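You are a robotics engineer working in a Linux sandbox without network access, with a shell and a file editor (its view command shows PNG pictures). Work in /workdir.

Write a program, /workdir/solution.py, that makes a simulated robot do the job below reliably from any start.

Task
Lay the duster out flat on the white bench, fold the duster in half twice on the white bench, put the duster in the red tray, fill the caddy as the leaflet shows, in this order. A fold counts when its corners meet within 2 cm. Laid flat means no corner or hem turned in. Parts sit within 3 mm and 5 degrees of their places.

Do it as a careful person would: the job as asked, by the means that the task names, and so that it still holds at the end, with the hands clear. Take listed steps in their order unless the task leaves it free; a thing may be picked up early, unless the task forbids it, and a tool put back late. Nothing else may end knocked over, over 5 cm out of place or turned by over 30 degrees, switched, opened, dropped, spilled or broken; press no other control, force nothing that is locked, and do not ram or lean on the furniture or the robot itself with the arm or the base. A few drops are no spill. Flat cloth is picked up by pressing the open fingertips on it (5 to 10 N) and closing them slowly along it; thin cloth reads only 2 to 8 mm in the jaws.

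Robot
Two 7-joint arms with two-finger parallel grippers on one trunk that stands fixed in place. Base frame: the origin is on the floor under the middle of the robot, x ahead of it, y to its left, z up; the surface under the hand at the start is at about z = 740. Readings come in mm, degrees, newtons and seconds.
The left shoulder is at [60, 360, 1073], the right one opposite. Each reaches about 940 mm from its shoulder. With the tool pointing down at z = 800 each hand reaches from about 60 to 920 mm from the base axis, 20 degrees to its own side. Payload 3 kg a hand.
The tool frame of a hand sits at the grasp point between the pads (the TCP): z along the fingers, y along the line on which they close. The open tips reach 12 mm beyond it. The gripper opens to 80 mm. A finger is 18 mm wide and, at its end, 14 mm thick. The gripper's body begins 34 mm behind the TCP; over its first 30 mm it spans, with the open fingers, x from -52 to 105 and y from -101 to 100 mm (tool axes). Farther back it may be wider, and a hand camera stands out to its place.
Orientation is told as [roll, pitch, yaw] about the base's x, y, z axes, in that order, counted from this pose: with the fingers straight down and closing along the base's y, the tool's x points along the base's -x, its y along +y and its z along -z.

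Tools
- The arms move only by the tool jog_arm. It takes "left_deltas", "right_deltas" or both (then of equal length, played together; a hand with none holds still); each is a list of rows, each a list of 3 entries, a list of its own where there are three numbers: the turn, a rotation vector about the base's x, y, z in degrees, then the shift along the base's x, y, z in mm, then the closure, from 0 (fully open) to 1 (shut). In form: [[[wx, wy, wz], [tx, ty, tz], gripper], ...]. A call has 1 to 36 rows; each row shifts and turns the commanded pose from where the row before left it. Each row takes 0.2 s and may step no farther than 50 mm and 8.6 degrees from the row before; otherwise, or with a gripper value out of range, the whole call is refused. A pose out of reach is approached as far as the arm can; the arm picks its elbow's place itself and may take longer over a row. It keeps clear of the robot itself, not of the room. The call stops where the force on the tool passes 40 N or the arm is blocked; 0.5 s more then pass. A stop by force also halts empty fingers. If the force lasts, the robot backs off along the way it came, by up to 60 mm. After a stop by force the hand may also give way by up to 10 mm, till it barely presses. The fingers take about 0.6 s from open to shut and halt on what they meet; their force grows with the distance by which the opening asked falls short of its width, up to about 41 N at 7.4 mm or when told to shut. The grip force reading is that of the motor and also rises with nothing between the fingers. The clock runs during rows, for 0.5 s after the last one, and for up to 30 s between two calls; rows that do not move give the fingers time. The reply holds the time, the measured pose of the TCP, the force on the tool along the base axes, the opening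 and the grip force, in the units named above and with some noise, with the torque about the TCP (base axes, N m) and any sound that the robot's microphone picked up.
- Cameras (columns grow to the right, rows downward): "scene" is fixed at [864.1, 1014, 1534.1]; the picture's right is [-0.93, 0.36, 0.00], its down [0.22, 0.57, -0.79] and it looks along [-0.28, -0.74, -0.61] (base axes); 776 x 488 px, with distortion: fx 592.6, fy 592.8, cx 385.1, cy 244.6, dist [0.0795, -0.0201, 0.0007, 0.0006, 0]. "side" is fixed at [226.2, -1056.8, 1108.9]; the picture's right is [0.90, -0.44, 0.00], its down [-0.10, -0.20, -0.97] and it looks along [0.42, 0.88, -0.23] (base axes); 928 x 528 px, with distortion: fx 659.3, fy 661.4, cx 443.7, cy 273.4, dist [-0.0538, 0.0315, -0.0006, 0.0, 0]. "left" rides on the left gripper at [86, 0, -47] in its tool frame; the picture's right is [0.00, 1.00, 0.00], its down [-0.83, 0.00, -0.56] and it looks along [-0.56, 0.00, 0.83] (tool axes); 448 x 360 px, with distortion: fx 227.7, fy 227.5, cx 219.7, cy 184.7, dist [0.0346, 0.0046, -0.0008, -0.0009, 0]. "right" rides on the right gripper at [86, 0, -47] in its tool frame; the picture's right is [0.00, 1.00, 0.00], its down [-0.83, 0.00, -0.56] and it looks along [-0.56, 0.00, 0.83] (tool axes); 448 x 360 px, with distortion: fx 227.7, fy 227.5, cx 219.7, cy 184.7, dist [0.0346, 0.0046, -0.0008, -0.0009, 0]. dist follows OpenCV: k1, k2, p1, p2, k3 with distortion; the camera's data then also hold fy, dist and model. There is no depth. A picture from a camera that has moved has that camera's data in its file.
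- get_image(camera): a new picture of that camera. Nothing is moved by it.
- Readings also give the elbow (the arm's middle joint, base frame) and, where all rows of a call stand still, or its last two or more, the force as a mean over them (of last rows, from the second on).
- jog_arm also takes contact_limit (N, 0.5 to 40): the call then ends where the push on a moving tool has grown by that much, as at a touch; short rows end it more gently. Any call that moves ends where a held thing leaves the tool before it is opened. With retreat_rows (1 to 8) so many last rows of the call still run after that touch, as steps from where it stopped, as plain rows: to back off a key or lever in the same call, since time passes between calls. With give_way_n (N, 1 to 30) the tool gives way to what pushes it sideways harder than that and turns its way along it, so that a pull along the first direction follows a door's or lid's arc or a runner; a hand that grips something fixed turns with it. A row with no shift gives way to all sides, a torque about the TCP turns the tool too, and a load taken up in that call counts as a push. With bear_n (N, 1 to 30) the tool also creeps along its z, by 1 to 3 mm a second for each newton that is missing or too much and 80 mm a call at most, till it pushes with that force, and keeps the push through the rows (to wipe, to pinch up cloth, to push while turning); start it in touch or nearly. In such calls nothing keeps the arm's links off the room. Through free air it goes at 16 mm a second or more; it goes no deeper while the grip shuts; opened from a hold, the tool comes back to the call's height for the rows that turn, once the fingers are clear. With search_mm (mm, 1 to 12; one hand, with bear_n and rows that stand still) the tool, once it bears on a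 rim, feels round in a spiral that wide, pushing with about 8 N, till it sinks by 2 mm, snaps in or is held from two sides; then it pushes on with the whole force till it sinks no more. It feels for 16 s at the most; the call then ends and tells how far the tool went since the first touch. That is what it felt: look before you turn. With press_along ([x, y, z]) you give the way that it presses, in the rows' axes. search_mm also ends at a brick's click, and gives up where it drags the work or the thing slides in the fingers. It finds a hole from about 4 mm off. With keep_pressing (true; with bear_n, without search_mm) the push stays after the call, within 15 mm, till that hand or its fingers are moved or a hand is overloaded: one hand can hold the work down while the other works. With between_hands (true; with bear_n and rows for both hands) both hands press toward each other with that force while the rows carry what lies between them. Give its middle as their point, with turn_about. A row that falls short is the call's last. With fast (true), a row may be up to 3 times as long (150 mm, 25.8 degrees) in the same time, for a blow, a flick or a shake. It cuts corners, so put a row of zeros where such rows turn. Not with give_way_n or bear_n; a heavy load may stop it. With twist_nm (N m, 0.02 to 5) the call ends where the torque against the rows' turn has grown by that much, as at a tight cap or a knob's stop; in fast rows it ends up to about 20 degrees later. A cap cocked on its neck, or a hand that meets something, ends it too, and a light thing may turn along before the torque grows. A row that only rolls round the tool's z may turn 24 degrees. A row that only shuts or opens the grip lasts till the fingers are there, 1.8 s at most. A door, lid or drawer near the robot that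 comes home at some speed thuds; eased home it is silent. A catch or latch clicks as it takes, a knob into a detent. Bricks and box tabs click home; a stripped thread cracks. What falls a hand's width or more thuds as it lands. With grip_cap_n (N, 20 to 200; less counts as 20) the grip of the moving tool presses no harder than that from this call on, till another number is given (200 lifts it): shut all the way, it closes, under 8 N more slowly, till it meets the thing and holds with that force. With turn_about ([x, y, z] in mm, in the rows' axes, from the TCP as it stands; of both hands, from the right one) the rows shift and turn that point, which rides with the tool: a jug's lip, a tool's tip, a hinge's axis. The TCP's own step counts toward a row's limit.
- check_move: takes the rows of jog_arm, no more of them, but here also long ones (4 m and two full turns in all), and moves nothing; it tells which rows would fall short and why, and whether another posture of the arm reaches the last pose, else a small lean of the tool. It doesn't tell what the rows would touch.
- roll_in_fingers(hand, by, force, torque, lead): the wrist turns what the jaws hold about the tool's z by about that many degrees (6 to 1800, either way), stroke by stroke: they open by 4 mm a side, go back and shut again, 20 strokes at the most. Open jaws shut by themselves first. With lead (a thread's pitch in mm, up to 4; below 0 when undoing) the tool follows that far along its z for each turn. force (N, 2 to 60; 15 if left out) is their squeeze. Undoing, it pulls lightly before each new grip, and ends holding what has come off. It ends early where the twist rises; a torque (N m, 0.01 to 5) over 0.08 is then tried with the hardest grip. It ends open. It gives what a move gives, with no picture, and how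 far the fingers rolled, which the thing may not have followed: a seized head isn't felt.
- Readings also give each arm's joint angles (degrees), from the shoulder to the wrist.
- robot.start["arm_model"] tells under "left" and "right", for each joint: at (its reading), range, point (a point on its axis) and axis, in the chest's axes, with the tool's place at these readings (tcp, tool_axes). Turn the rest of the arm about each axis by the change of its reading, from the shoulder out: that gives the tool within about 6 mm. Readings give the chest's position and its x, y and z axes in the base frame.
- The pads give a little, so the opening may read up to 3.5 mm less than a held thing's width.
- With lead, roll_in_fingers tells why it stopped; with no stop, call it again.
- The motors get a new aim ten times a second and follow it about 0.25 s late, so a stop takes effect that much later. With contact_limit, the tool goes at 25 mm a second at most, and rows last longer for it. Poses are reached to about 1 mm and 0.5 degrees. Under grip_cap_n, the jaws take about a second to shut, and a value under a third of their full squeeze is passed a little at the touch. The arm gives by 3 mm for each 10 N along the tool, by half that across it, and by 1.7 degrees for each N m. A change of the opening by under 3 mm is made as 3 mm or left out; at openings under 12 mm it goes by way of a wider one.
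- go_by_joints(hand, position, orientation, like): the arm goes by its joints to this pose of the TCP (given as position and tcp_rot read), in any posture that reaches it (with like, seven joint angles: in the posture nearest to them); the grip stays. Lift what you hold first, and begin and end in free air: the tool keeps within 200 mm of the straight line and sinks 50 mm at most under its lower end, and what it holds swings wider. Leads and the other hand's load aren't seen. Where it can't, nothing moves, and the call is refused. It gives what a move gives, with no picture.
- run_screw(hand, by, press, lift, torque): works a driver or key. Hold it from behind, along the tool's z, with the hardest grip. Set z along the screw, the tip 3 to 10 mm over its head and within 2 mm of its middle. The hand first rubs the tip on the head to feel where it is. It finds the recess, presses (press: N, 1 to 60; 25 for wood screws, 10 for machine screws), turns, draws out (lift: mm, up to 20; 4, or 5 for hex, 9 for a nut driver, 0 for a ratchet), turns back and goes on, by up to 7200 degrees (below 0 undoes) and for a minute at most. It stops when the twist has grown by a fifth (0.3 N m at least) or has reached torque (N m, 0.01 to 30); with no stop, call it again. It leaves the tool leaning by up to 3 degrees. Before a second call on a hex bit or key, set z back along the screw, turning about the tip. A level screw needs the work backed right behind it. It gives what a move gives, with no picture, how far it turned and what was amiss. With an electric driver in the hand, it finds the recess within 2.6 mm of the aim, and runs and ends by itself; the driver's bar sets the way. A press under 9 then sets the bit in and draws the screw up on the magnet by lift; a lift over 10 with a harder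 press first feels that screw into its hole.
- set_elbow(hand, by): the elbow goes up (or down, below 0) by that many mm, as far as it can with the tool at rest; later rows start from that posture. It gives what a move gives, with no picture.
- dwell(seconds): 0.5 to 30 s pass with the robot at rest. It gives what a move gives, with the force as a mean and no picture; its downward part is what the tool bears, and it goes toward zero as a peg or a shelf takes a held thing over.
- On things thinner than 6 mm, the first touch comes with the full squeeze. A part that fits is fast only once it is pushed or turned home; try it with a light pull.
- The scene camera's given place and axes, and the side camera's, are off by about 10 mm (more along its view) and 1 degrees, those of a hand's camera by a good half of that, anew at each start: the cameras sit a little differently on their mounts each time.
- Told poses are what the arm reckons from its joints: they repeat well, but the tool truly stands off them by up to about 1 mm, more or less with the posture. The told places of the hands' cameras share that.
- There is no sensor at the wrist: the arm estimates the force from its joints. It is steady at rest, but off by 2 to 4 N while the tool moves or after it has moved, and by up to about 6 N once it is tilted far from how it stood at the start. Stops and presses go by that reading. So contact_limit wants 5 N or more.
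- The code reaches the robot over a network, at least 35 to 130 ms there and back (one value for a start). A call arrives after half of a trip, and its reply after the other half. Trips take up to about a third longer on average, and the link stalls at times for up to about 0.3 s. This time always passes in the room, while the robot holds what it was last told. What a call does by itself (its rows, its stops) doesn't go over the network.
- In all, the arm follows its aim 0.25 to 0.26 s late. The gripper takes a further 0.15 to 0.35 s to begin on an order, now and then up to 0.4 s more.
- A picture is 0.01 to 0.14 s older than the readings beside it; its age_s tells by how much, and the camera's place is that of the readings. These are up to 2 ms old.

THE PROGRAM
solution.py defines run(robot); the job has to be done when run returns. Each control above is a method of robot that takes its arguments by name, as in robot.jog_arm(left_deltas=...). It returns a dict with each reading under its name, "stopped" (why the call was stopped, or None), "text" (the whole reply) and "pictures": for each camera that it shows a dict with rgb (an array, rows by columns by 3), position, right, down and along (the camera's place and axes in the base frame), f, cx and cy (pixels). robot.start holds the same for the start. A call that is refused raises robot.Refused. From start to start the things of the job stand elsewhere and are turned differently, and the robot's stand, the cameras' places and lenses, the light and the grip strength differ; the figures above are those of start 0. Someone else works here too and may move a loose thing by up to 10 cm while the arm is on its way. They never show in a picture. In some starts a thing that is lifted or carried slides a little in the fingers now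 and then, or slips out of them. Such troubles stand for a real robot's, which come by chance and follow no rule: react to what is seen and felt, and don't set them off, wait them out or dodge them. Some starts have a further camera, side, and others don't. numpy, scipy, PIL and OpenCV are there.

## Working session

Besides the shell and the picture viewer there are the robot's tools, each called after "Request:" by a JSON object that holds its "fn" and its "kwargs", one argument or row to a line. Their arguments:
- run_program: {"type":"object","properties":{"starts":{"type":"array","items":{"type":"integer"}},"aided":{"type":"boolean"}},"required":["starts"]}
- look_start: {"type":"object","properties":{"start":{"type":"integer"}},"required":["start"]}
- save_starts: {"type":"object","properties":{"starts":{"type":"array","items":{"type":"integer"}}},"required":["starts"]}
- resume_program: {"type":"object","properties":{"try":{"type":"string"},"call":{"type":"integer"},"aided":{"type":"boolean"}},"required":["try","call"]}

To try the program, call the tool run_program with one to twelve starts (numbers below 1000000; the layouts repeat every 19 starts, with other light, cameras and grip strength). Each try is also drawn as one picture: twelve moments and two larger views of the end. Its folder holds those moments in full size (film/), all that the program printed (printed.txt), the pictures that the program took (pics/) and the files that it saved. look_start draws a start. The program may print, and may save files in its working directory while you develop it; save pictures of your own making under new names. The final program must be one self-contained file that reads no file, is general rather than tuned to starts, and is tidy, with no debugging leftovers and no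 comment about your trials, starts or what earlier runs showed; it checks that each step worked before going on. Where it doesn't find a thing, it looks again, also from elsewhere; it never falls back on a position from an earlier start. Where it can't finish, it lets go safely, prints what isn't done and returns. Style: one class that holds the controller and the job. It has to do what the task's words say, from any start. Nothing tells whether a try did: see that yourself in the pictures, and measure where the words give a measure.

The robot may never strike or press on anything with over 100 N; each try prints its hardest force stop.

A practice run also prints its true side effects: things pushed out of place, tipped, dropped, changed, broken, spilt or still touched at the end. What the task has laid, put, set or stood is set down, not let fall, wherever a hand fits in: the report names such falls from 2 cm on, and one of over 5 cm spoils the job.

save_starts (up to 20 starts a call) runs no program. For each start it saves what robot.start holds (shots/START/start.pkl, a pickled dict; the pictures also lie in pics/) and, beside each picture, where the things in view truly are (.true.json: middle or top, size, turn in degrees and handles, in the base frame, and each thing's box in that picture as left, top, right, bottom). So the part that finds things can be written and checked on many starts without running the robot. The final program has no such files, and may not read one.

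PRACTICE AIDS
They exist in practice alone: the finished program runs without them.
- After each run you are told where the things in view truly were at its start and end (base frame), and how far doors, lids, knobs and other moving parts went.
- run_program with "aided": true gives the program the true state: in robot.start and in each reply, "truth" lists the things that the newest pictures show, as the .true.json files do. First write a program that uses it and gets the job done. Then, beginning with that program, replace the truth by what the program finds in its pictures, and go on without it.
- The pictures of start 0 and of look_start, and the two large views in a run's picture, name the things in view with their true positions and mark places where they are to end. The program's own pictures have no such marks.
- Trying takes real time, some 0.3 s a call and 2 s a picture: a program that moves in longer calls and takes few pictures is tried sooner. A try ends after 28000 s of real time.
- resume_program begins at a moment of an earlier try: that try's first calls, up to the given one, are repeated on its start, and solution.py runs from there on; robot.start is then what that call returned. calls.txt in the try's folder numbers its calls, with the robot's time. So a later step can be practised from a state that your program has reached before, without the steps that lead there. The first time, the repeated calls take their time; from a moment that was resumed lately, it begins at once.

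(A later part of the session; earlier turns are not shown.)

```bash
cd /workdir && cat src/a_head.py src/b_motion.py
```

```text
import math
from itertools import permutations, product, zip_longest

import cv2
import numpy as np
from scipy.optimize import least_squares
from scipy.spatial import cKDTree
from scipy.spatial.transform import Rotation

HANDS = ('left', 'right')
UP = np.array([0.0, 0.0, 1.0])
AHEAD = np.array([1.0, 0.0, 0.0])
ACROSS = np.array([0.0, 1.0, 0.0])
STILL = np.zeros(3)
FINGERS_DOWN = np.diag([-1.0, 1.0, -1.0])
SHOULDER = {'left': np.array([60.0, 360.0, 1073.0]), 'right': np.array([60.0, -360.0, 1073.0])}
MID_YAW = {'left': -45.0, 'right': 45.0}
CAMERA = np.array([86.0, 0.0, -47.0])
HAND_BOXES = [((-21, -102, -125), (21, 102, -34)), ((-53, -18, -110), (-21, 18, -46)),
              ((21, -17, -110), (110, 17, -49)), ((-70, -70, -230), (47, 70, -108))]
CLEAR_ROWS = 245
BENCH = 740.0
TOUCH = BENCH + 14.0
BENCH_DEPTH = 680.0
BENCH_WIDTH = 1180.0
SIDE = 333.0
SHAPES = [(SIDE, SIDE, 11, 12), (SIDE, 163, 12, 16), (165, 165, 14, 18)]
VIEWS = [(470.0, 2.0), (380.0, 5.0), (310.0, 9.0)]
ONE_LAYER = 2.85
DEEP = 58
FLOOR = 4.0
RIM = 34.0


def unit(v):
    v = np.asarray(v, float)
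    return v / (np.linalg.norm(v, axis=-1, keepdims=True) + 1e-12)


def at(p, z):
    return np.array([p[0], p[1], z], float)


def gap(a, b):
    return math.hypot(a[0] - b[0], a[1] - b[1])


def heading(v):
    return math.degrees(math.atan2(v[1], v[0]))


def ray(degrees):
    return np.array([math.cos(math.radians(degrees)), math.sin(math.radians(degrees)), 0.0])


def wrap(degrees, period=360.0):
    return (degrees + period / 2) % period - period / 2


def spin(vector):
    return Rotation.from_rotvec(np.array(vector, float), degrees=True).as_matrix()


def facing(out, lean=0.0):
    """Fingers down, the camera on the side `out`, the hand leaning that way by `lean`."""
    out = unit(at(out, 0))
    return spin(lean * np.cross(UP, out)) @ spin((heading(out) - 180) * UP) @ FINGERS_DOWN


def posed(points, pose):
    """Points of a thing that stands on the bench at pose (x, y, yaw)."""
    return points @ spin(pose[2] * UP).T + at(pose, BENCH)


def evenly(points, spacing):
    """Evenly spaced points, counter-clockwise, along a closed line in the plane."""
    if cv2.contourArea(points.astype(np.float32), True) < 0:
        points = points[::-1]
    closed = np.vstack([points, points[:1]])
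    run = np.r_[0, np.cumsum(np.linalg.norm(np.diff(closed, axis=0), axis=1))]
    marks = np.arange(spacing / 2, run[-1], spacing)
    return np.column_stack([np.interp(marks, run, closed[:, 0]), np.interp(marks, run, closed[:, 1]), np.zeros(len(marks))])


def tiers(top, *stack):
    """A thing made of tiers (height reached, length, breadth or 0 if round, tone) with the tone of its top.

    A tone is brightness, redness and yellowness against the bench. The result holds points that span the
    thing's hull, points that cover its skin, and marks: place, normal, tone and the area that each stands for."""
    hull, skin, marks, floor = [], [], [], 0.0
    for height, length, breadth, tone in stack:
        half = np.array([length, breadth or length, 0]) / 2
        if breadth:
            rim = [half * (x, y, 0) for x, y in ((1, 1), (-1, 1), (-1, -1), (1, -1))]
            faces = [(half * (ray(a) + ray(a + 90) * s), ray(a), abs(half @ ray(a + 90)) * 2 / 3) for a in range(0, 360, 90) for s in (-0.6, 0, 0.6)]
        else:
            rim = [half * ray(a) for a in range(0, 360, 15)]
            faces = [(half * ray(a), ray(a), length * math.pi / 12) for a in range(0, 360, 30)]
        hull += [p + z * UP for p in rim for z in (floor, height)]
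        count = max(1, round((height - floor) / 16))
        around = np.vstack([evenly(np.array(rim)[:, :2], 7 + length / 20), rim if breadth else rim[:1]])
        skin += [around + z * UP for z in np.linspace(height, floor, count, endpoint=False)]
        for z in floor + (np.arange(count) + 0.5) * (height - floor) / count:
            marks += [np.r_[p + z * UP, normal, tone, width * (height - floor) / count] for p, normal, width in faces]
        floor = height
    if length > 100:
        spots = [STILL] + [(x, y, 0) for x in np.linspace(-0.92, 0.92, 7) for y in (-0.88, 0, 0.88)]
    else:
        spots = [STILL] + [ray(a) * 0.55 for a in range(0, 360, 60)]
    lid = [np.r_[half * p + floor * UP, UP, top, 4 * half[0] * half[1] / len(spots)] for p in spots]
    skin += [around * share + floor * UP for share in ((0.25, 0.5, 0.75) if length > 100 else (0.4,))]
    return {'hull': np.array(hull), 'skin': np.vstack(skin), 'marks': np.array(lid + marks), 'height': floor,
            'round': not stack[0][2], 'girth': stack[0][1], 'neck': length}


def stance(thing, tip=STILL, seated=False):
    """The thing turned by `tip` and set on the bench or in its pocket, ringed by marks that must not look like it."""
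    turn = spin(tip)
    hull, marks = thing['hull'] @ turn.T, thing['marks'].copy()
    origin = -at((hull.max(0) + hull.min(0)) / 2, hull[:, 2].min() - FLOOR * seated)
    hull += origin
    marks[:, :3], marks[:, 3:6] = marks[:, :3] @ turn.T + origin, marks[:, 3:6] @ turn.T
    lit = np.maximum(marks[:, 5], 0) - thing['marks'][:, 5]
    marks[:, 6] += 0.5 * lit
    marks[:, 7:9] *= 1 + 0.3 * lit[:, None]
    marks = marks[marks[:, 2] >= RIM * seated]
    colour = np.hypot(marks[:, 7], marks[:, 8])
    tone = marks[np.argmax(colour + 0.1 * (marks[:, 5] > 0.7)), 6:9]
    outline = cv2.convexHull(hull[:, :2].astype(np.float32))[:, 0]
    outline = evenly(outline, cv2.arcLength(outline, True) / 20)
    outward = np.cross(unit(np.roll(outline, -1, 0) - np.roll(outline, 1, 0)), UP)
    ring = [np.r_[at(p + out * 9, hull[:, 2].max()), out, tone, -1] for p, out in zip(outline, outward)]
    upright = not np.any(tip)
    key = marks[np.hypot(marks[:, 0], marks[:, 1]) < 25]
    return dict(thing, hull=hull, skin=thing['skin'] @ turn.T + origin, marks=np.vstack([marks] + ring * (not seated)),
                key=key[::1 + len(key) // 14], turn=turn, origin=origin, upright=upright,
                yaws=[0] if upright and thing['round'] else range(0, 180 if upright else 360, 15))


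def leaflet():
    """The leaflet's leaning face about the orange disc in its plan view, with points that fill its bulk."""
    dark, paper, orange = (-1.3, 0, 0), (-0.05, 0.01, 0.02), (-0.6, 0.25, 0.22)
    spots = [(0, 35, orange), (-10, 35, orange), (10, 35, orange), (-214, 60, orange), (-57, 35, (-1.0, 0.22, 0.11)), (-228, 85, (-1.0, -0.08, -0.2))]
    spots += [(u, z, dark) for u, z in ((-75, 58), (-30, 58), (35, 58), (75, 58), (-75, 20), (75, 20), (-40, 99), (43, 99), (-160, 33))]
    spots += [(u, z, paper) for u, z in ((-95, 25), (-95, 90), (94, 25), (94, 90), (-40, 7), (50, 7), (-270, 15), (-125, 100))]
    marks = np.array([np.r_[u, 0.54 * z, z, 0, -0.88, 0.47, tone, 1] for u, z, tone in spots])
    face = [(u, 0.54 * z, z) for u in np.linspace(-312, 108, 22) for z in np.linspace(0, 265, 16)]
    prop = [(u, y, z) for u in (-312, 108) for y in np.linspace(0, 193, 9) for z in np.linspace(0, 265, 9) if y > 0.54 * z]
    return {'marks': marks, 'key': marks[:1], 'skin': np.array(face + prop), 'yaws': range(-120, -59, 5)}


REST = {'left': (np.array([420.0, 230.0, 1080.0]), facing(ACROSS)), 'right': (np.array([430.0, -450.0, 1080.0]), facing(-ACROSS))}
TRAY = stance(tiers((-0.5, 0.31, 0.16), (24, 243, 243, (-0.9, 0.33, 0.17))))
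TRAY_WALLS = TRAY['skin'][np.abs(TRAY['skin'][:, :2]).max(1) > 115]
CADDY = stance(tiers((-0.95, 0, -0.015), (34, 210, 128, (-1.5, 0, 0))))
LEAFLET = leaflet()
PARTS = {
    'loupe': tiers((-0.22, -0.048, -0.065), (40, 29, 0, (-0.55, 0, 0)), (58, 30, 0, (-1.25, 0, 0))),
    'can': tiers((-0.9, 0, 0), (64, 34, 0, (-1.05, -0.14, 0.04)), (76, 34, 0, (-0.9, -0.06, 0.02)),
                 (88, 34, 0, (-1.15, -0.16, 0.04)), (108, 30, 0, (-1.3, 0, 0))),
    'tube': tiers((0.2, 0, 0.01), (65, 26, 0, (-0.38, 0, 0.01)), (82, 26, 0, (-0.75, 0, 0)), (102, 27, 0, (-0.32, 0, 0.01))),
    'bottle': tiers((0.19, 0, 0.01), (82, 40, 0, (-0.9, -0.06, -0.16)), (105, 22, 0, (-0.4, 0, 0))),
    'pot': tiers((-0.24, 0.24, 0.24), (20, 44, 0, (-0.9, 0.2, 0.18)), (38, 44, 0, (-0.82, 0.1, 0.1)), (60, 45, 0, (-0.72, 0.26, 0.24))),
    'block': tiers((-0.68, 0.27, 0.15), (65, 44, 20, (-1.1, 0.24, 0.125))),
    'brush': tiers((-0.2, 0.08, 0.19), (66, 30, 16, (-0.72, 0.075, 0.23)), (82, 27, 10, (-0.75, 0.09, 0.24))),
}
POCKETS = {'loupe': (79.2, 34), 'can': (27.5, 34), 'tube': (-22.5, 34), 'bottle': (-76, 34),
           'brush': (70, -34), 'pot': (0, -33.5), 'block': (-70, -34)}
UPRIGHT = {name: stance(part) for name, part in PARTS.items()}
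LYING = {name: [stance(part, tip) for tip in [(0, 90, 0), (90, 0, 0)][:2 - part['round']]] for name, part in PARTS.items()}
SEATED = {name: stance(part, seated=True) for name, part in PARTS.items()}


class GiveUp(Exception):
    pass


class Job:
    def __init__(self, robot):
        self.robot = robot
        self.now = robot.start
        self.closure = {h: 0.0 if self.width(h) > 70 else 1 - self.width(h) / 80 for h in HANDS}
        self.mount = {h: np.zeros(6) for h in HANDS}
        self.things = {}
        self.misses = dict.fromkeys(PARTS, 0)
        self.near_edge = self.right_edge = self.zone = self.parking = self.tray_home = None
        self.last_hold, self.widest, self.moves_left = None, 0.0, 70
        self.draws = self.stale = self.fumbles = self.bite = 0
        self.luck = np.random.default_rng(0)

    def note(self, *words):
        pass


    # ---------------------------------------------------------------- motion

    def place(self, hand):
        return np.array(self.now[hand + '_position'], float)

    def turn(self, hand):
        return Rotation.from_euler('xyz', self.now[hand + '_tcp_rot'], degrees=True).as_matrix() @ FINGERS_DOWN

    def width(self, hand):
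        return float(self.now[hand + '_grip_width'])

    def load(self, hand):
        return float(self.now[hand + '_wrist_force'][2])

    def holds(self, hand):
        return self.closure[hand] > 0.99 and self.width(hand) > 0.8

    @staticmethod
    def split(hand, place, turn):
        """Tilt and yaw of a pose, the yaw counted so that the wrist never winds past its ends."""
        axis = np.cross(-UP, turn[:, 2])
        tilt = unit(axis) * math.degrees(math.atan2(np.linalg.norm(axis), -turn[2, 2]))
        middle = heading(place - SHOULDER[hand]) + MID_YAW[hand]
        return tilt, middle + wrap(heading(-(spin(-tilt) @ turn)[:, 0]) - middle)

    def wound(self, hand, place, turn):
        """How many degrees the wrist stands from the middle of its range at this pose."""
        return abs(self.split(hand, place, turn)[1] - heading(place - SHOULDER[hand]) - MID_YAW[hand])

    def rows(self, ways, step, swing=8.3):
        """Rows along straight legs through (place, turn, closure) marks; None keeps a value."""
        ways = {h: w if isinstance(w, list) else [w] for h, w in ways.items()}
        last = {h: (self.place(h), self.turn(h), self.closure[h]) for h in ways}
        rows = {h: [] for h in ways}
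        for marks in zip_longest(*ways.values(), fillvalue=()):
            legs, count = {}, 1
            for hand, mark in zip(ways, marks):
                start = last[hand]
                end = tuple(s if m is None else m for m, s in zip(mark + (None,) * 3, start))
                (tilt0, yaw0), (tilt1, yaw1) = self.split(hand, *start[:2]), self.split(hand, *end[:2])
                legs[hand] = (start, end, tilt0, yaw0, tilt1, yaw1)
                angle = math.hypot(np.linalg.norm(tilt1 - tilt0) + 0.3 * abs(yaw1 - yaw0), yaw1 - yaw0)
                count = max(count, math.ceil(np.linalg.norm(end[0] - start[0]) / step), math.ceil(angle / swing))
            for hand, (start, end, tilt0, yaw0, tilt1, yaw1) in legs.items():
                before = start[1]
                for share in np.arange(1, count + 1) / count:
                    turn = spin(tilt0 + (tilt1 - tilt0) * share) @ spin((yaw0 + (yaw1 - yaw0) * share) * UP) @ FINGERS_DOWN
                    rows[hand].append([Rotation.from_matrix(turn @ before.T).as_rotvec(degrees=True).tolist(),
                                       ((end[0] - start[0]) / count).tolist(),
                                       float(start[2] + (end[2] - start[2]) * share)])
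                    before = turn
                last[hand] = end
        return rows, last

    def jog(self, rows, **options):
        """Plays rows; tells whether they ran to their end."""
        for first in range(0, len(next(iter(rows.values()))), 36):
            part = {h: r[first:first + 36] for h, r in rows.items()}
            self.now = self.robot.jog_arm(**{h + '_deltas': r for h, r in part.items()}, **options)
            for hand, played in part.items():
                self.closure[hand] = played[-1][2]
            if self.now['stopped']:
                self.note('STOP', self.now['stopped'][:90], self.place(hand).round(), self.now[hand + '_wrist_force'])
                return False
        return True

    def move(self, ways, step=45.0, rest=0, **options):
        """Moves the hands together through their marks; tells whether they all arrived."""
        rows, goal = self.rows(ways, step)
        for hand in rows:
            rows[hand] += [[[0, 0, 0], [0, 0, 0], float(goal[hand][2])]] * rest
        if not self.jog(rows, **options):
            return False
        arrived = all(np.linalg.norm(self.place(h) - goal[h][0]) < 9 and
                      Rotation.from_matrix(self.turn(h) @ goal[h][1].T).magnitude() < 0.06 for h in rows)
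        self.note(*(() if arrived else ('SHORT', {h: (self.place(h).round().tolist(), goal[h][0].round().tolist()) for h in rows}, [t[t.find('row'):][:150] for t in self.now['text'].split('\n') if 'out of reach' in t])))
        return arrived

    def reachable(self, ways):
        rows = self.rows(ways, 300.0, 50.0)[0]
        try:
            text = self.robot.check_move(**{h + '_deltas': r[:36] for h, r in rows.items()})['text']
        except self.robot.Refused:
            return False
        self.note(*(('NOREACH', text[:170]) if 'fall short' in text else ()))
        return 'fall short' not in text

    def shift(self, steps, **options):
        return self.move({h: (self.place(h) + s,) for h, s in steps.items()}, **options)

    def jaws(self, widths, count=1, **options):
        return self.jog({h: [[[0, 0, 0], [0, 0, 0], 1 - w / 80]] * count for h, w in widths.items()}, **options)

    def risen(self, hand, level):
        return (at(self.place(hand), max(self.place(hand)[2], level)),)

    def unwind(self, hand):
        """Brings an arm whose elbow or wrist has wandered off back to its plain posture, at its resting place."""
        joints = self.now[hand + '_joint angles']
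        self.note(hand, 'joints', np.round(joints).tolist())
        if max(abs(joints[2]), abs(joints[4])) < 50:
            return
        place, turn = REST[hand]
        side = 1 if hand == 'right' else -1
        bearing, yaw = heading(place - SHOULDER[hand]), self.split(hand, place, turn)[1]
        self.move({hand: self.risen(hand, 1080)})
        try:
            self.now = self.robot.go_by_joints(hand=hand, position=place.tolist(),
                                               orientation=Rotation.from_matrix(turn @ FINGERS_DOWN).as_euler('xyz', degrees=True).tolist(),
                                               like=[side * bearing, -20, 0, 135, 0, 65, side * (bearing - yaw)])
        except self.robot.Refused:
            self.move({hand: REST[hand]})
        self.note(hand, 'unwound', np.round(self.now[hand + '_joint angles']).tolist())

    def skins(self, *left_out):
        return np.vstack([posed(thing['skin'], pose) for name, (thing, pose) in self.things.items() if name not in left_out])

    @staticmethod
    def clearance(place, turn, opening, points, fingers=1.0):
        """The least distance between a hand at this pose and these points or the bench; the fingers' is weighted."""
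        jaw = opening / 2
        boxes = HAND_BOXES + [((-9, -jaw - 15, -12), (9, jaw + 15, 12)), ((-11, -jaw - 25, -34), (11, jaw + 25, -12))]
        local = (points - place) @ turn
        local = local[np.abs(local).max(1) < 300]
        least = min(weight * np.linalg.norm(np.maximum(0, np.maximum(low - local, local - high)), axis=1).min(initial=100)
                    for (low, high), weight in zip(boxes, (1, 1, 1, 1, fingers, fingers)))
        return min(least, min(place[2] + np.minimum(low * turn[2], high * turn[2]).sum() for low, high in HAND_BOXES) - BENCH + 10)

    @staticmethod
    def in_range(hand, place, turn):
        return 260 < np.linalg.norm((place - 207 * turn[:, 2] - SHOULDER[hand])[:2]) < 786
```

```bash
cd /workdir && cat src/f_cloth.py
```

```text
    # ---------------------------------------------------------------- handling cloth

    @staticmethod
    def out_for(hand, place, closing):
        """The side for the camera, across the closing line, that leaves the wrist the most play."""
        out = np.cross(UP, unit(closing))
        return -out if out @ ray(heading(place - SHOULDER[hand]) + MID_YAW[hand]) > 0 else out

    def workable(self, hand, place, turn, opening=50):
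        return (self.in_range(hand, place, turn) and place[0] > self.near_edge + 8 and place[1] > self.right_edge + 8 and
                self.clearance(at(place, TOUCH), turn, opening, self.skins('tray')) > 12 and
                self.clearance(at(place, TOUCH + 3), turn, opening, posed(TRAY_WALLS, self.things['tray'][1])) > 3)

    @staticmethod
    def descent(spots):
        """The ways down to just over each hand's (place, turn, drift)."""
        return {h: [(at(place + at(turn[:, 0], 0) * 25 * (len(spots) - 1), 930), turn, 0.375), (at(place, 830),), (at(place, TOUCH + 24),)]
                for h, (place, turn, _) in spots.items()}

    def pinch(self, spots, singly=()):
        """Presses the open fingertips on the cloth and gathers it; each tool goes along its drift while it shuts.

        The hands in `singly` have to take one layer only. After a failure the next bite is made to differ."""
        self.move({h: self.risen(h, 930) for h in spots})
        self.fumbles += 1
        if not self.move(self.descent(spots), rest=2):
            return False
        wanted = {h: np.clip(self.load(h), -5, 5) + self.push for h in spots}
        self.move({h: [(at(place, TOUCH + z),) for z in (7, 3, 0, -1.5)] for h, (place, _, _) in spots.items()}, 9, rest=2)
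        for _ in range(4):
            self.note('press', {h: (float(self.place(h)[2]), float(round(self.load(h) - wanted[h], 1))) for h in spots})
            if all(abs(self.load(h) - wanted[h]) < 2.5 for h in spots):
                break
            self.shift({h: UP * np.clip(0.38 * (self.load(h) - wanted[h]), -3, 2.5) for h in spots}, rest=2)
        self.jog({h: [[[0, 0, 0], (drift / 6 * (k < 7)).tolist(), min(1.0, 0.375 + k / 9.6)] for k in range(1, 10)]
                  for h, (_, _, drift) in spots.items()})
        if max(self.width(h) for h in spots) > 5:
            self.jaws(dict.fromkeys(spots, 0))
        self.move({h: (self.place(h) + 20 * UP, None, 1.0) for h in spots}, rest=1)
        self.note('pinched', {h: self.width(h) for h in spots}, singly)
        thick = any(self.width(h) > ONE_LAYER for h in singly)
        if all(self.holds(h) for h in spots) and not thick:
            self.fumbles, self.bite = 0, 0
            return True
        self.bite = (DEEP if self.bite < DEEP else 3) if thick else self.bite + 5 * (self.bite < 10)
        self.shift({h: -12 * UP for h in spots})
        self.let_go({h: -drift for h, (_, _, drift) in spots.items()})
        return False

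    def let_go(self, drifts, opening=44.0):
        self.jog({h: [[[0, 0, 0], (drift / 4 * (k < 5)).tolist(), 1 - opening / 80 * min(1, k / 4)] for k in range(1, 7)]
                  for h, drift in drifts.items()})
        self.shift({h: 70 * UP for h in drifts})

    @staticmethod
    def line(left, right):
        """The middle, course and span of the line from the right hand to the left."""
        return (left + right) / 2, 100 + wrap(heading(left - right) - 100), gap(left, right)

    def carriage(self, left, right, stations, lean):
        """The ways that take both hands from these places through (middle, course, span) stations, cloth unstrained."""
        ways, last = {h: [] for h in HANDS}, self.line(left, right)
        for station in stations:
            for share in np.linspace(0, 1, 2 + int(abs(station[1] - last[1]) / 14))[1:]:
                middle, course, span = (a + (b - a) * share for a, b in zip(last, station))
                for hand, out in zip(HANDS, (ray(course), -ray(course))):
                    ways[hand].append((middle + out * span / 2, facing(out, lean)))
            last = station
        return ways

    def carry(self, stations, lean, step):
        done = self.move(self.carriage(self.place('left'), self.place('right'), stations, lean), step)
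        return done and all(self.holds(h) for h in HANDS)

    def can_carry(self, spots, stations, lean):
        ways = self.carriage(spots['left'][0], spots['right'][0], stations, lean)
        return self.reachable({h: down + ways[h] for h, down in self.descent(spots).items()})

    def trail(self, hand, top=1215.0):
        """Lets the duster hang from one hand and draws it over the bench, so that a corner trails."""
        here = self.place(hand)
        if hand == 'right' and gap(self.things['tray'][1], self.parking) < 40:
            start, end, out = self.zone + (-125, 135, 0), np.array([self.zone[0] + 105, self.right_edge + 60, 0]), ray(-50)
        else:
            start, end, out = self.zone + (-110, 60, 0), self.zone + (90, 90, 0), ACROSS if hand == 'left' else -ACROSS
        aside = at((here[0], min(here[1], self.zone[1] + 10)), max(here[2], 830))
        self.move({hand: [(aside,), (at(start + (40, -60, 0), top - 70), facing(out)), (at(start, top),)]}, rest=1)
        self.move({hand: [(at(start + (end - start) * share, z),) for share, z in ((0.05, top - 40), (0.4, top - 150), (0.88, 830), (1, 772))]}, 38)
        self.let_go({hand: STILL})
        return end

    def set_down(self):
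        """Lays the duster on the bench with one hand after a two-handed carry has gone wrong."""
        holder = next((h for h in ('right', 'left') if self.holds(h)), None)
        self.note('set_down', holder)
        for hand in HANDS:
            if hand != holder:
                self.jaws({hand: 50}, 2)
                self.move({hand: [self.risen(hand, 1000), REST[hand]]})
        if holder:
            self.trail(holder, 1130.0)

    # ---------------------------------------------------------------- laying the duster flat

    def draw_out(self, outline, last_hold):
        """Lifts the duster by the tip that lies farthest from `last_hold`; returns where it was let go, or None."""
        middle, holds = outline.mean(0), []
        for index in range(0, len(outline), 3):
            inward = unit(outline[np.linalg.norm(outline - outline[index], axis=1) < 60].mean(0) - outline[index] +
                          np.cross(UP, outline[(index + 8) % len(outline)] - outline[index - 8]) * 0.2)
            place = outline[index] + inward * (18 if self.fumbles % 2 else self.tip_inset)
            if self.depth_in(outline, place + inward * 20) > 5:
                tip = outline[index]
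                worth = gap(tip, middle) + 0.3 * (middle[1] - tip[1]) if last_hold is None else gap(tip, last_hold)
                holds.append((worth + self.luck.uniform(0, 4 + 25 * self.fumbles), place, facing(self.out_for('right', place, inward)), inward * 25))
        for _, *spot in sorted(holds, key=lambda hold: -hold[0]):
            if self.workable('right', *spot[:2]) and self.reachable(self.descent({'right': spot})):
                self.note('draw_out', spot[0].round())
                return self.trail('right') if self.pinch({'right': spot}) else None
        return None

    def hand_spots(self, ends, inward):
        """Where both hands take hold at the left and right (point, margin, inset) ends of a line, if they can."""
        out, spots = unit(ends[0][0] - ends[1][0]), {}
        for hand, (point, margin, inset, *_), way in zip(HANDS, ends, (out, -out)):
            place = point - way * margin + inward * inset
            turns = [facing(way, lean) for lean in ((10, 0, 20, 26) if gap(ends[0][0], ends[1][0]) - ends[0][1] - ends[1][1] > 205 else (20,))]
            turn = next((t for t in turns if self.workable(hand, place, t)), None)
            if turn is None:
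                return None
            spots[hand] = place, turn, inward * 25
        return spots

    def inset(self):
        """How far inside a hem the hand takes hold; farther after a miss."""
        return self.first_inset + self.bite % DEEP

    def whole_hems(self, outline):
        """Pairs of square corners that have a whole hem between them, each with its worth."""
        spread = self.spread(outline)
        corners = [c for c in self.corners(outline) if 62 < c['angle'] < 118 and spread > 0.55]
        for a, b in permutations(corners, 2):
            length, course = gap(a['tip'], b['tip']), heading(b['tip'] - a['tip'])
            between = np.roll(outline, -a['index'], 0)[:(b['index'] - a['index']) % len(outline)]
            skew = abs(wrap(heading(a['on']) - course)), abs(wrap(heading(-b['back']) - course))
            if SIDE - 50 < length < SIDE + 15 and max(skew) < 25 and np.abs(np.cross(ray(course), between - a['tip'])[:, 2]).max() < 32:
                flaws = sum(abs(c['angle'] - 90) / 2 + max(0, 70 - c['run']) / 4 + c['blunt'] for c in (a, b))
                inward = ray(course + 90)
                worth = 58 + 120 * max(0.0, spread - 0.7) - abs(length - SIDE) / 2 - sum(skew) / 2 - flaws + 10 * (inward[0] - 1)
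                for margin in (self.margin, 13):
                    yield worth + margin / 20, [(c['tip'], margin, self.inset(), False) for c in (a, b)], inward

    def part_hems(self, outline):
        """Long straight edges that trailed when the duster was last laid; of two layers only one may be taken."""
        square = (50, DEEP, True) if self.bite == DEEP else (max(16, self.margin * 0.6), self.inset() + 2, self.spread(outline) < 0.7)
        pointed = (25, 8, False)
        for corner in self.corners(outline):
            for way in (-1, 1):
                run, along, _ = self.straight(outline, corner['index'], way, SIDE + 40, 10)
                inward = np.cross(UP, along * way)
                for length in np.arange(min(run, SIDE), 175 + square[0], -25.0) if inward[0] > 0.2 and run < SIDE + 25 else ():
                    last = corner['tip'] + along * length
                    holds = (pointed if corner['angle'] < 65 else square,
                             square if self.depth_in(outline, last - along * 45 + inward * 75) > 0 else pointed)
                    if square in holds:
                        yield length - 25 * along[1] + self.luck.uniform(0, 15 * self.fumbles), [(corner['tip'],) + holds[0], (last,) + holds[1]], inward

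    def flanks(self, outline, head):
        """The head of the drawn-out duster, paired with spots where its sides bulge most."""
        head = outline[np.argmax(outline @ unit(head - outline.mean(0)))]
        axis = unit(outline.mean(0) - head)
        for point in outline[::3]:
            if 250 < gap(point, head) < 335:
                off = np.cross(axis, point - head)[2]
                inward = np.cross(unit(point - head), UP) * np.sign(off)
                if self.depth_in(outline, point + unit(head - point) * 15 + inward * 35) > 5:
                    yield abs(off) + gap(point, head) / 10, [(head, self.tip_margin, 0, False), (point, 15, 9, False)], inward

    def far_ends(self, outline):
        """Pairs of spots of the duster that lie far apart."""
        points = outline[::4]
        apart = np.triu(np.linalg.norm(points[:, None] - points[None], axis=2))
        for flat in np.argsort(-apart, axis=None)[:1500:3]:
            a, b = points[flat // len(points)], points[flat % len(points)]
            inside = min(self.depth_in(outline, p + unit(q - p) * self.tip_margin) for p, q in ((a, b), (b, a)))
            if gap(a, b) > 270 and inside > 7:
                yield gap(a, b) + min(inside, 16), [(a, self.tip_margin, 0, False), (b, self.tip_margin, 0, False)], STILL

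    def lay_route(self, span, reach):
        """Stations that draw the hanging duster over the bench's near edge and lay it down, and the hands' lean."""
        end = self.zone[0] + reach
        for shift, lean in product((0, 20, -20, 35), (10, 20) if span > 205 else (20,)):
            y = self.zone[1] + shift - max(0.0, span - SIDE + 26) / 2
            if self.workable('left', np.array([end + 8, y + span / 2, TOUCH]), facing(ACROSS, lean)):
                break
        else:
            y, lean = self.zone[1] + SIDE / 2 - 13 - max(span, 260) / 2, 20
        begin = max(end - 430, 265)
        marks = [(begin, 1110), (begin + 25, 1010), (end - 105, 835), (end - 12, 777 + self.rise), (end + 3, 770 + self.rise), (end, TOUCH + self.rise)]
        return [(np.array([x, y, z]), 90, span) for x, z in marks], lean

    def lay_out(self, holds, kind):
        """Lifts the duster in both hands by the best of these holds and lays it out; tells whether one was tried."""
        checks, reach = 0, 100 if kind == 'ends' else SIDE / 2 - 30
        for worth, ends, inward in sorted(holds, key=lambda hold: -hold[0]):
            ends = ends if 25 < heading(ends[0][0] - ends[1][0]) % 360 < 205 else ends[::-1]
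            spots = self.hand_spots(ends, inward) if worth > 0 and checks < 6 else None
            if spots is None:
                continue
            middle, course, span = self.line(spots['left'][0], spots['right'][0])
            lift = [(at(middle + (self.zone - middle) * 0.4, 900), course, span), (at(self.zone - 60 * AHEAD, 1110), 90, span)]
            route, lean = self.lay_route(span, reach)
            checks += 1
            if not self.can_carry(spots, lift + route[:3] + route[-1:], lean):
                continue
            self.note('DO', kind, round(worth), [(e[0][:2].round().tolist(),) + e[1:3] for e in ends], 'lean', lean)
            if self.pinch(spots, [h for h, end in zip(HANDS, ends) if end[3]]):
                if self.carry(lift, lean, 45) and self.carry(*self.lay_route(self.take_up_slack(kind, ends), reach), 32):
                    self.laid(kind, ends)
                    self.let_go({h: 12 * AHEAD for h in HANDS})
                else:
                    self.set_down()
            return True
        return False

    def take_up_slack(self, kind, ends):
        """The span at which the hands lay the duster; unless they hold a whole hem, it is felt out."""
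        left, right = self.place('left'), self.place('right')
        if kind == 'hem':
            return SIDE - self.slack - ends[0][1] - ends[1][1]
        pull = unit(left - right) * max(0.0, (400 if kind == 'ends' else SIDE + 5 - ends[0][1] - ends[1][1]) - gap(left, right)) / 2
        if np.linalg.norm(pull) > 3:
            self.shift({'left': pull, 'right': -pull}, step=5, contact_limit=5)
        self.note('stretched', round(gap(self.place('left'), self.place('right'))))
        return gap(self.place('left'), self.place('right')) - (6 if self.now['stopped'] else 0)

    def open_up(self, outline):
        """Makes the one move that best works the duster open; returns where it then lies."""
        spread = self.spread(outline)
        if not self.fumbles:
            self.stale = self.stale + 1 if spread < min(self.widest + 0.04, 0.8) else 0
        self.widest = max(self.widest, spread)
        self.note('spread %.2f' % spread, 'stale', self.stale, 'draws', self.draws, 'fumbles', self.fumbles)
        if self.fumbles > 5:
            tried = False
        elif self.draws:
            long = np.linalg.norm(outline - self.last_hold, axis=1).max() > 390
            tried = (self.draws > 1 or long) and (self.flank and self.lay_out(self.flanks(outline, self.last_hold), 'ends') or
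                                                  self.lay_out(self.far_ends(outline), 'ends'))
        else:
            tried = spread > 0.38 and self.stale < 2 and (self.lay_out(self.whole_hems(outline), 'hem') or
                                                          self.lay_out(self.part_hems(outline), 'edge') or
                                                          self.lay_out(self.far_ends(outline), 'ends'))
        if not tried:
            end = self.draw_out(outline, self.last_hold)
            if end is not None:
                self.last_hold, self.draws, self.widest = end, self.draws + 1, 0.0
                return self.zone - 70 * ACROSS
        elif not self.fumbles:
            self.last_hold, self.draws = self.zone + 250 * AHEAD, 0
            return self.zone
        return outline.mean(0)

    # ---------------------------------------------------------------- folding and stowing

    def fold(self, spots, goals):
        """Takes hold of an edge and carries each hand in an arc to its goal; tells whether it was tried."""
        def arc(hand, start):
            way = goals[hand] - at(start, 0)
            return [(at(start + way * share, TOUCH + rise), spin(np.cross(UP, unit(way)) * self.tilt * max(0.0, 2 * share - 1)) @ spots[hand][1])
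                    for share, rise in self.arc]

        if not self.reachable({h: down + arc(h, spots[h][0]) for h, down in self.descent(spots).items()}):
            return False
        if self.pinch(spots):
            if self.move({h: arc(h, self.place(h)) for h in spots}, 22) and all(self.holds(h) for h in spots):
                self.let_go({h: unit(drift) * self.sweep for h, (_, _, drift) in spots.items()}, self.gape)
            else:
                self.set_down()
        return True

    @staticmethod
    def side_first(box, way):
        """The box's corners, counter-clockwise, beginning with the side that faces `way`."""
        return np.roll(box, -np.argmax((box + np.roll(box, -1, 0)) @ way), 0)

    def first_fold(self, square):
        """Lays one hem on the opposite one with both hands; returns where the duster should then lie, if it was tried."""
        for way, margin in product((self.fold_way, -self.fold_way), (self.fold_margin, 13)):
            box = self.side_first(square, way * AHEAD)
            held, goals = (box[[1, 0]], box[[2, 3]]) if way > 0 else (box[[0, 1]], box[[3, 2]])
            inward = unit(goals.sum(0) - held.sum(0))
            spots = self.hand_spots([(corner, margin, self.inset()) for corner in held], inward)
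            along, short = unit(goals[0] - goals[1]) * margin, inward * (self.inset() + self.short[0])
            self.note('fold1', way, margin, self.inset(), spots is not None)
            if spots is not None and self.fold(spots, {'left': goals[0] - along - short, 'right': goals[1] + along - short}):
                return square.mean(0) + inward * SIDE / 4
        return None

    def second_fold(self, half):
        """Lays the right end on the left one with the right hand; returns where the packet should lie, if it was tried."""
        near_right, far_right, far_left, near_left = self.side_first(half, -ACROSS)
        start, end = near_right + (far_right - near_right) * self.share, near_left + (far_left - near_left) * self.share
        inward, inset = unit(end - start), self.inset() + 3
        place = start + inward * inset
        self.note('fold2', inset)
        tried = self.fold({'right': (place, facing(self.out_for('right', place, inward)), inward * 25)}, {'right': end - inward * (inset + self.short[1])})
        return half.mean(0) + inward * SIDE / 4 if tried else None

    def fold_duster(self, near):
        """Looks and makes one move, over and over, until the duster has been laid flat and folded twice; returns where it lies."""
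        folds, self.draws, self.widest, self.last_hold = 0, 0, 0.0, None
        while self.moves_left:
            outline = self.see_duster(near, *VIEWS[folds])
            shape = self.sheet(outline, *SHAPES[folds]) if folds or self.spread(outline) > 0.85 else None
            self.note(*(('FOLD1', self.probe(ACROSS)) if folds == 1 else ('PACKET', self.probe()) if folds else ()))
            if shape is not None and folds == 2:
                return shape.mean(0)
            self.moves_left -= 1
            near = None if shape is None or self.fumbles > 3 else (self.first_fold, self.second_fold)[folds](shape)
            if near is None:
                folds, near = 0, self.open_up(outline)
            elif self.fumbles:
                near = outline.mean(0)
            else:
                folds, self.draws, self.widest = folds + 1, 0, 0.0
        raise GiveUp('the duster could not be laid flat and folded')

    def draw_in(self, packet):
        """Draws the packet by its last fold over the tray's rim and into it."""
        spine = self.side_first(packet, -ACROSS)[:2].mean(0)
        inward = unit(packet.mean(0) - spine)
        place = spine + inward * 6
        turn = facing(self.out_for('right', place, inward))
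        if not self.workable('right', place, turn) or not self.pinch({'right': (place, turn, inward * 25)}):
            return
        end, turn = at(self.things['tray'][1], 0) - ACROSS * 54, facing(self.out_for('right', place, ACROSS))
        route = [(at(end + back * ACROSS, z), turn) for back, z in self.stow_route if back < place[1] - end[1] or not back]
        self.move({'right': [(at(self.place('right') - 20 * ACROSS, route[0][0][2]),)] + route}, 18)
        self.let_go({'right': -ACROSS * 4}, 32)

    def stow(self, near):
        """Brings the tray beside the packet and lays the packet in it; tells whether it lies there well folded."""
        for _ in range(4):
            outline = self.see_duster(near, *VIEWS[2])
            packet = self.sheet(outline, *SHAPES[2])
            self.note('PACKET', self.probe())
            if packet is None:
                return False
            if np.abs(outline - at(self.things['tray'][1], 0)).max() < 116:
                return True
            self.slide_tray(np.array([packet.mean(0)[0], self.parking[1], 0]))
            self.draw_in(packet)
            near = self.things['tray'][1]
        return False
```

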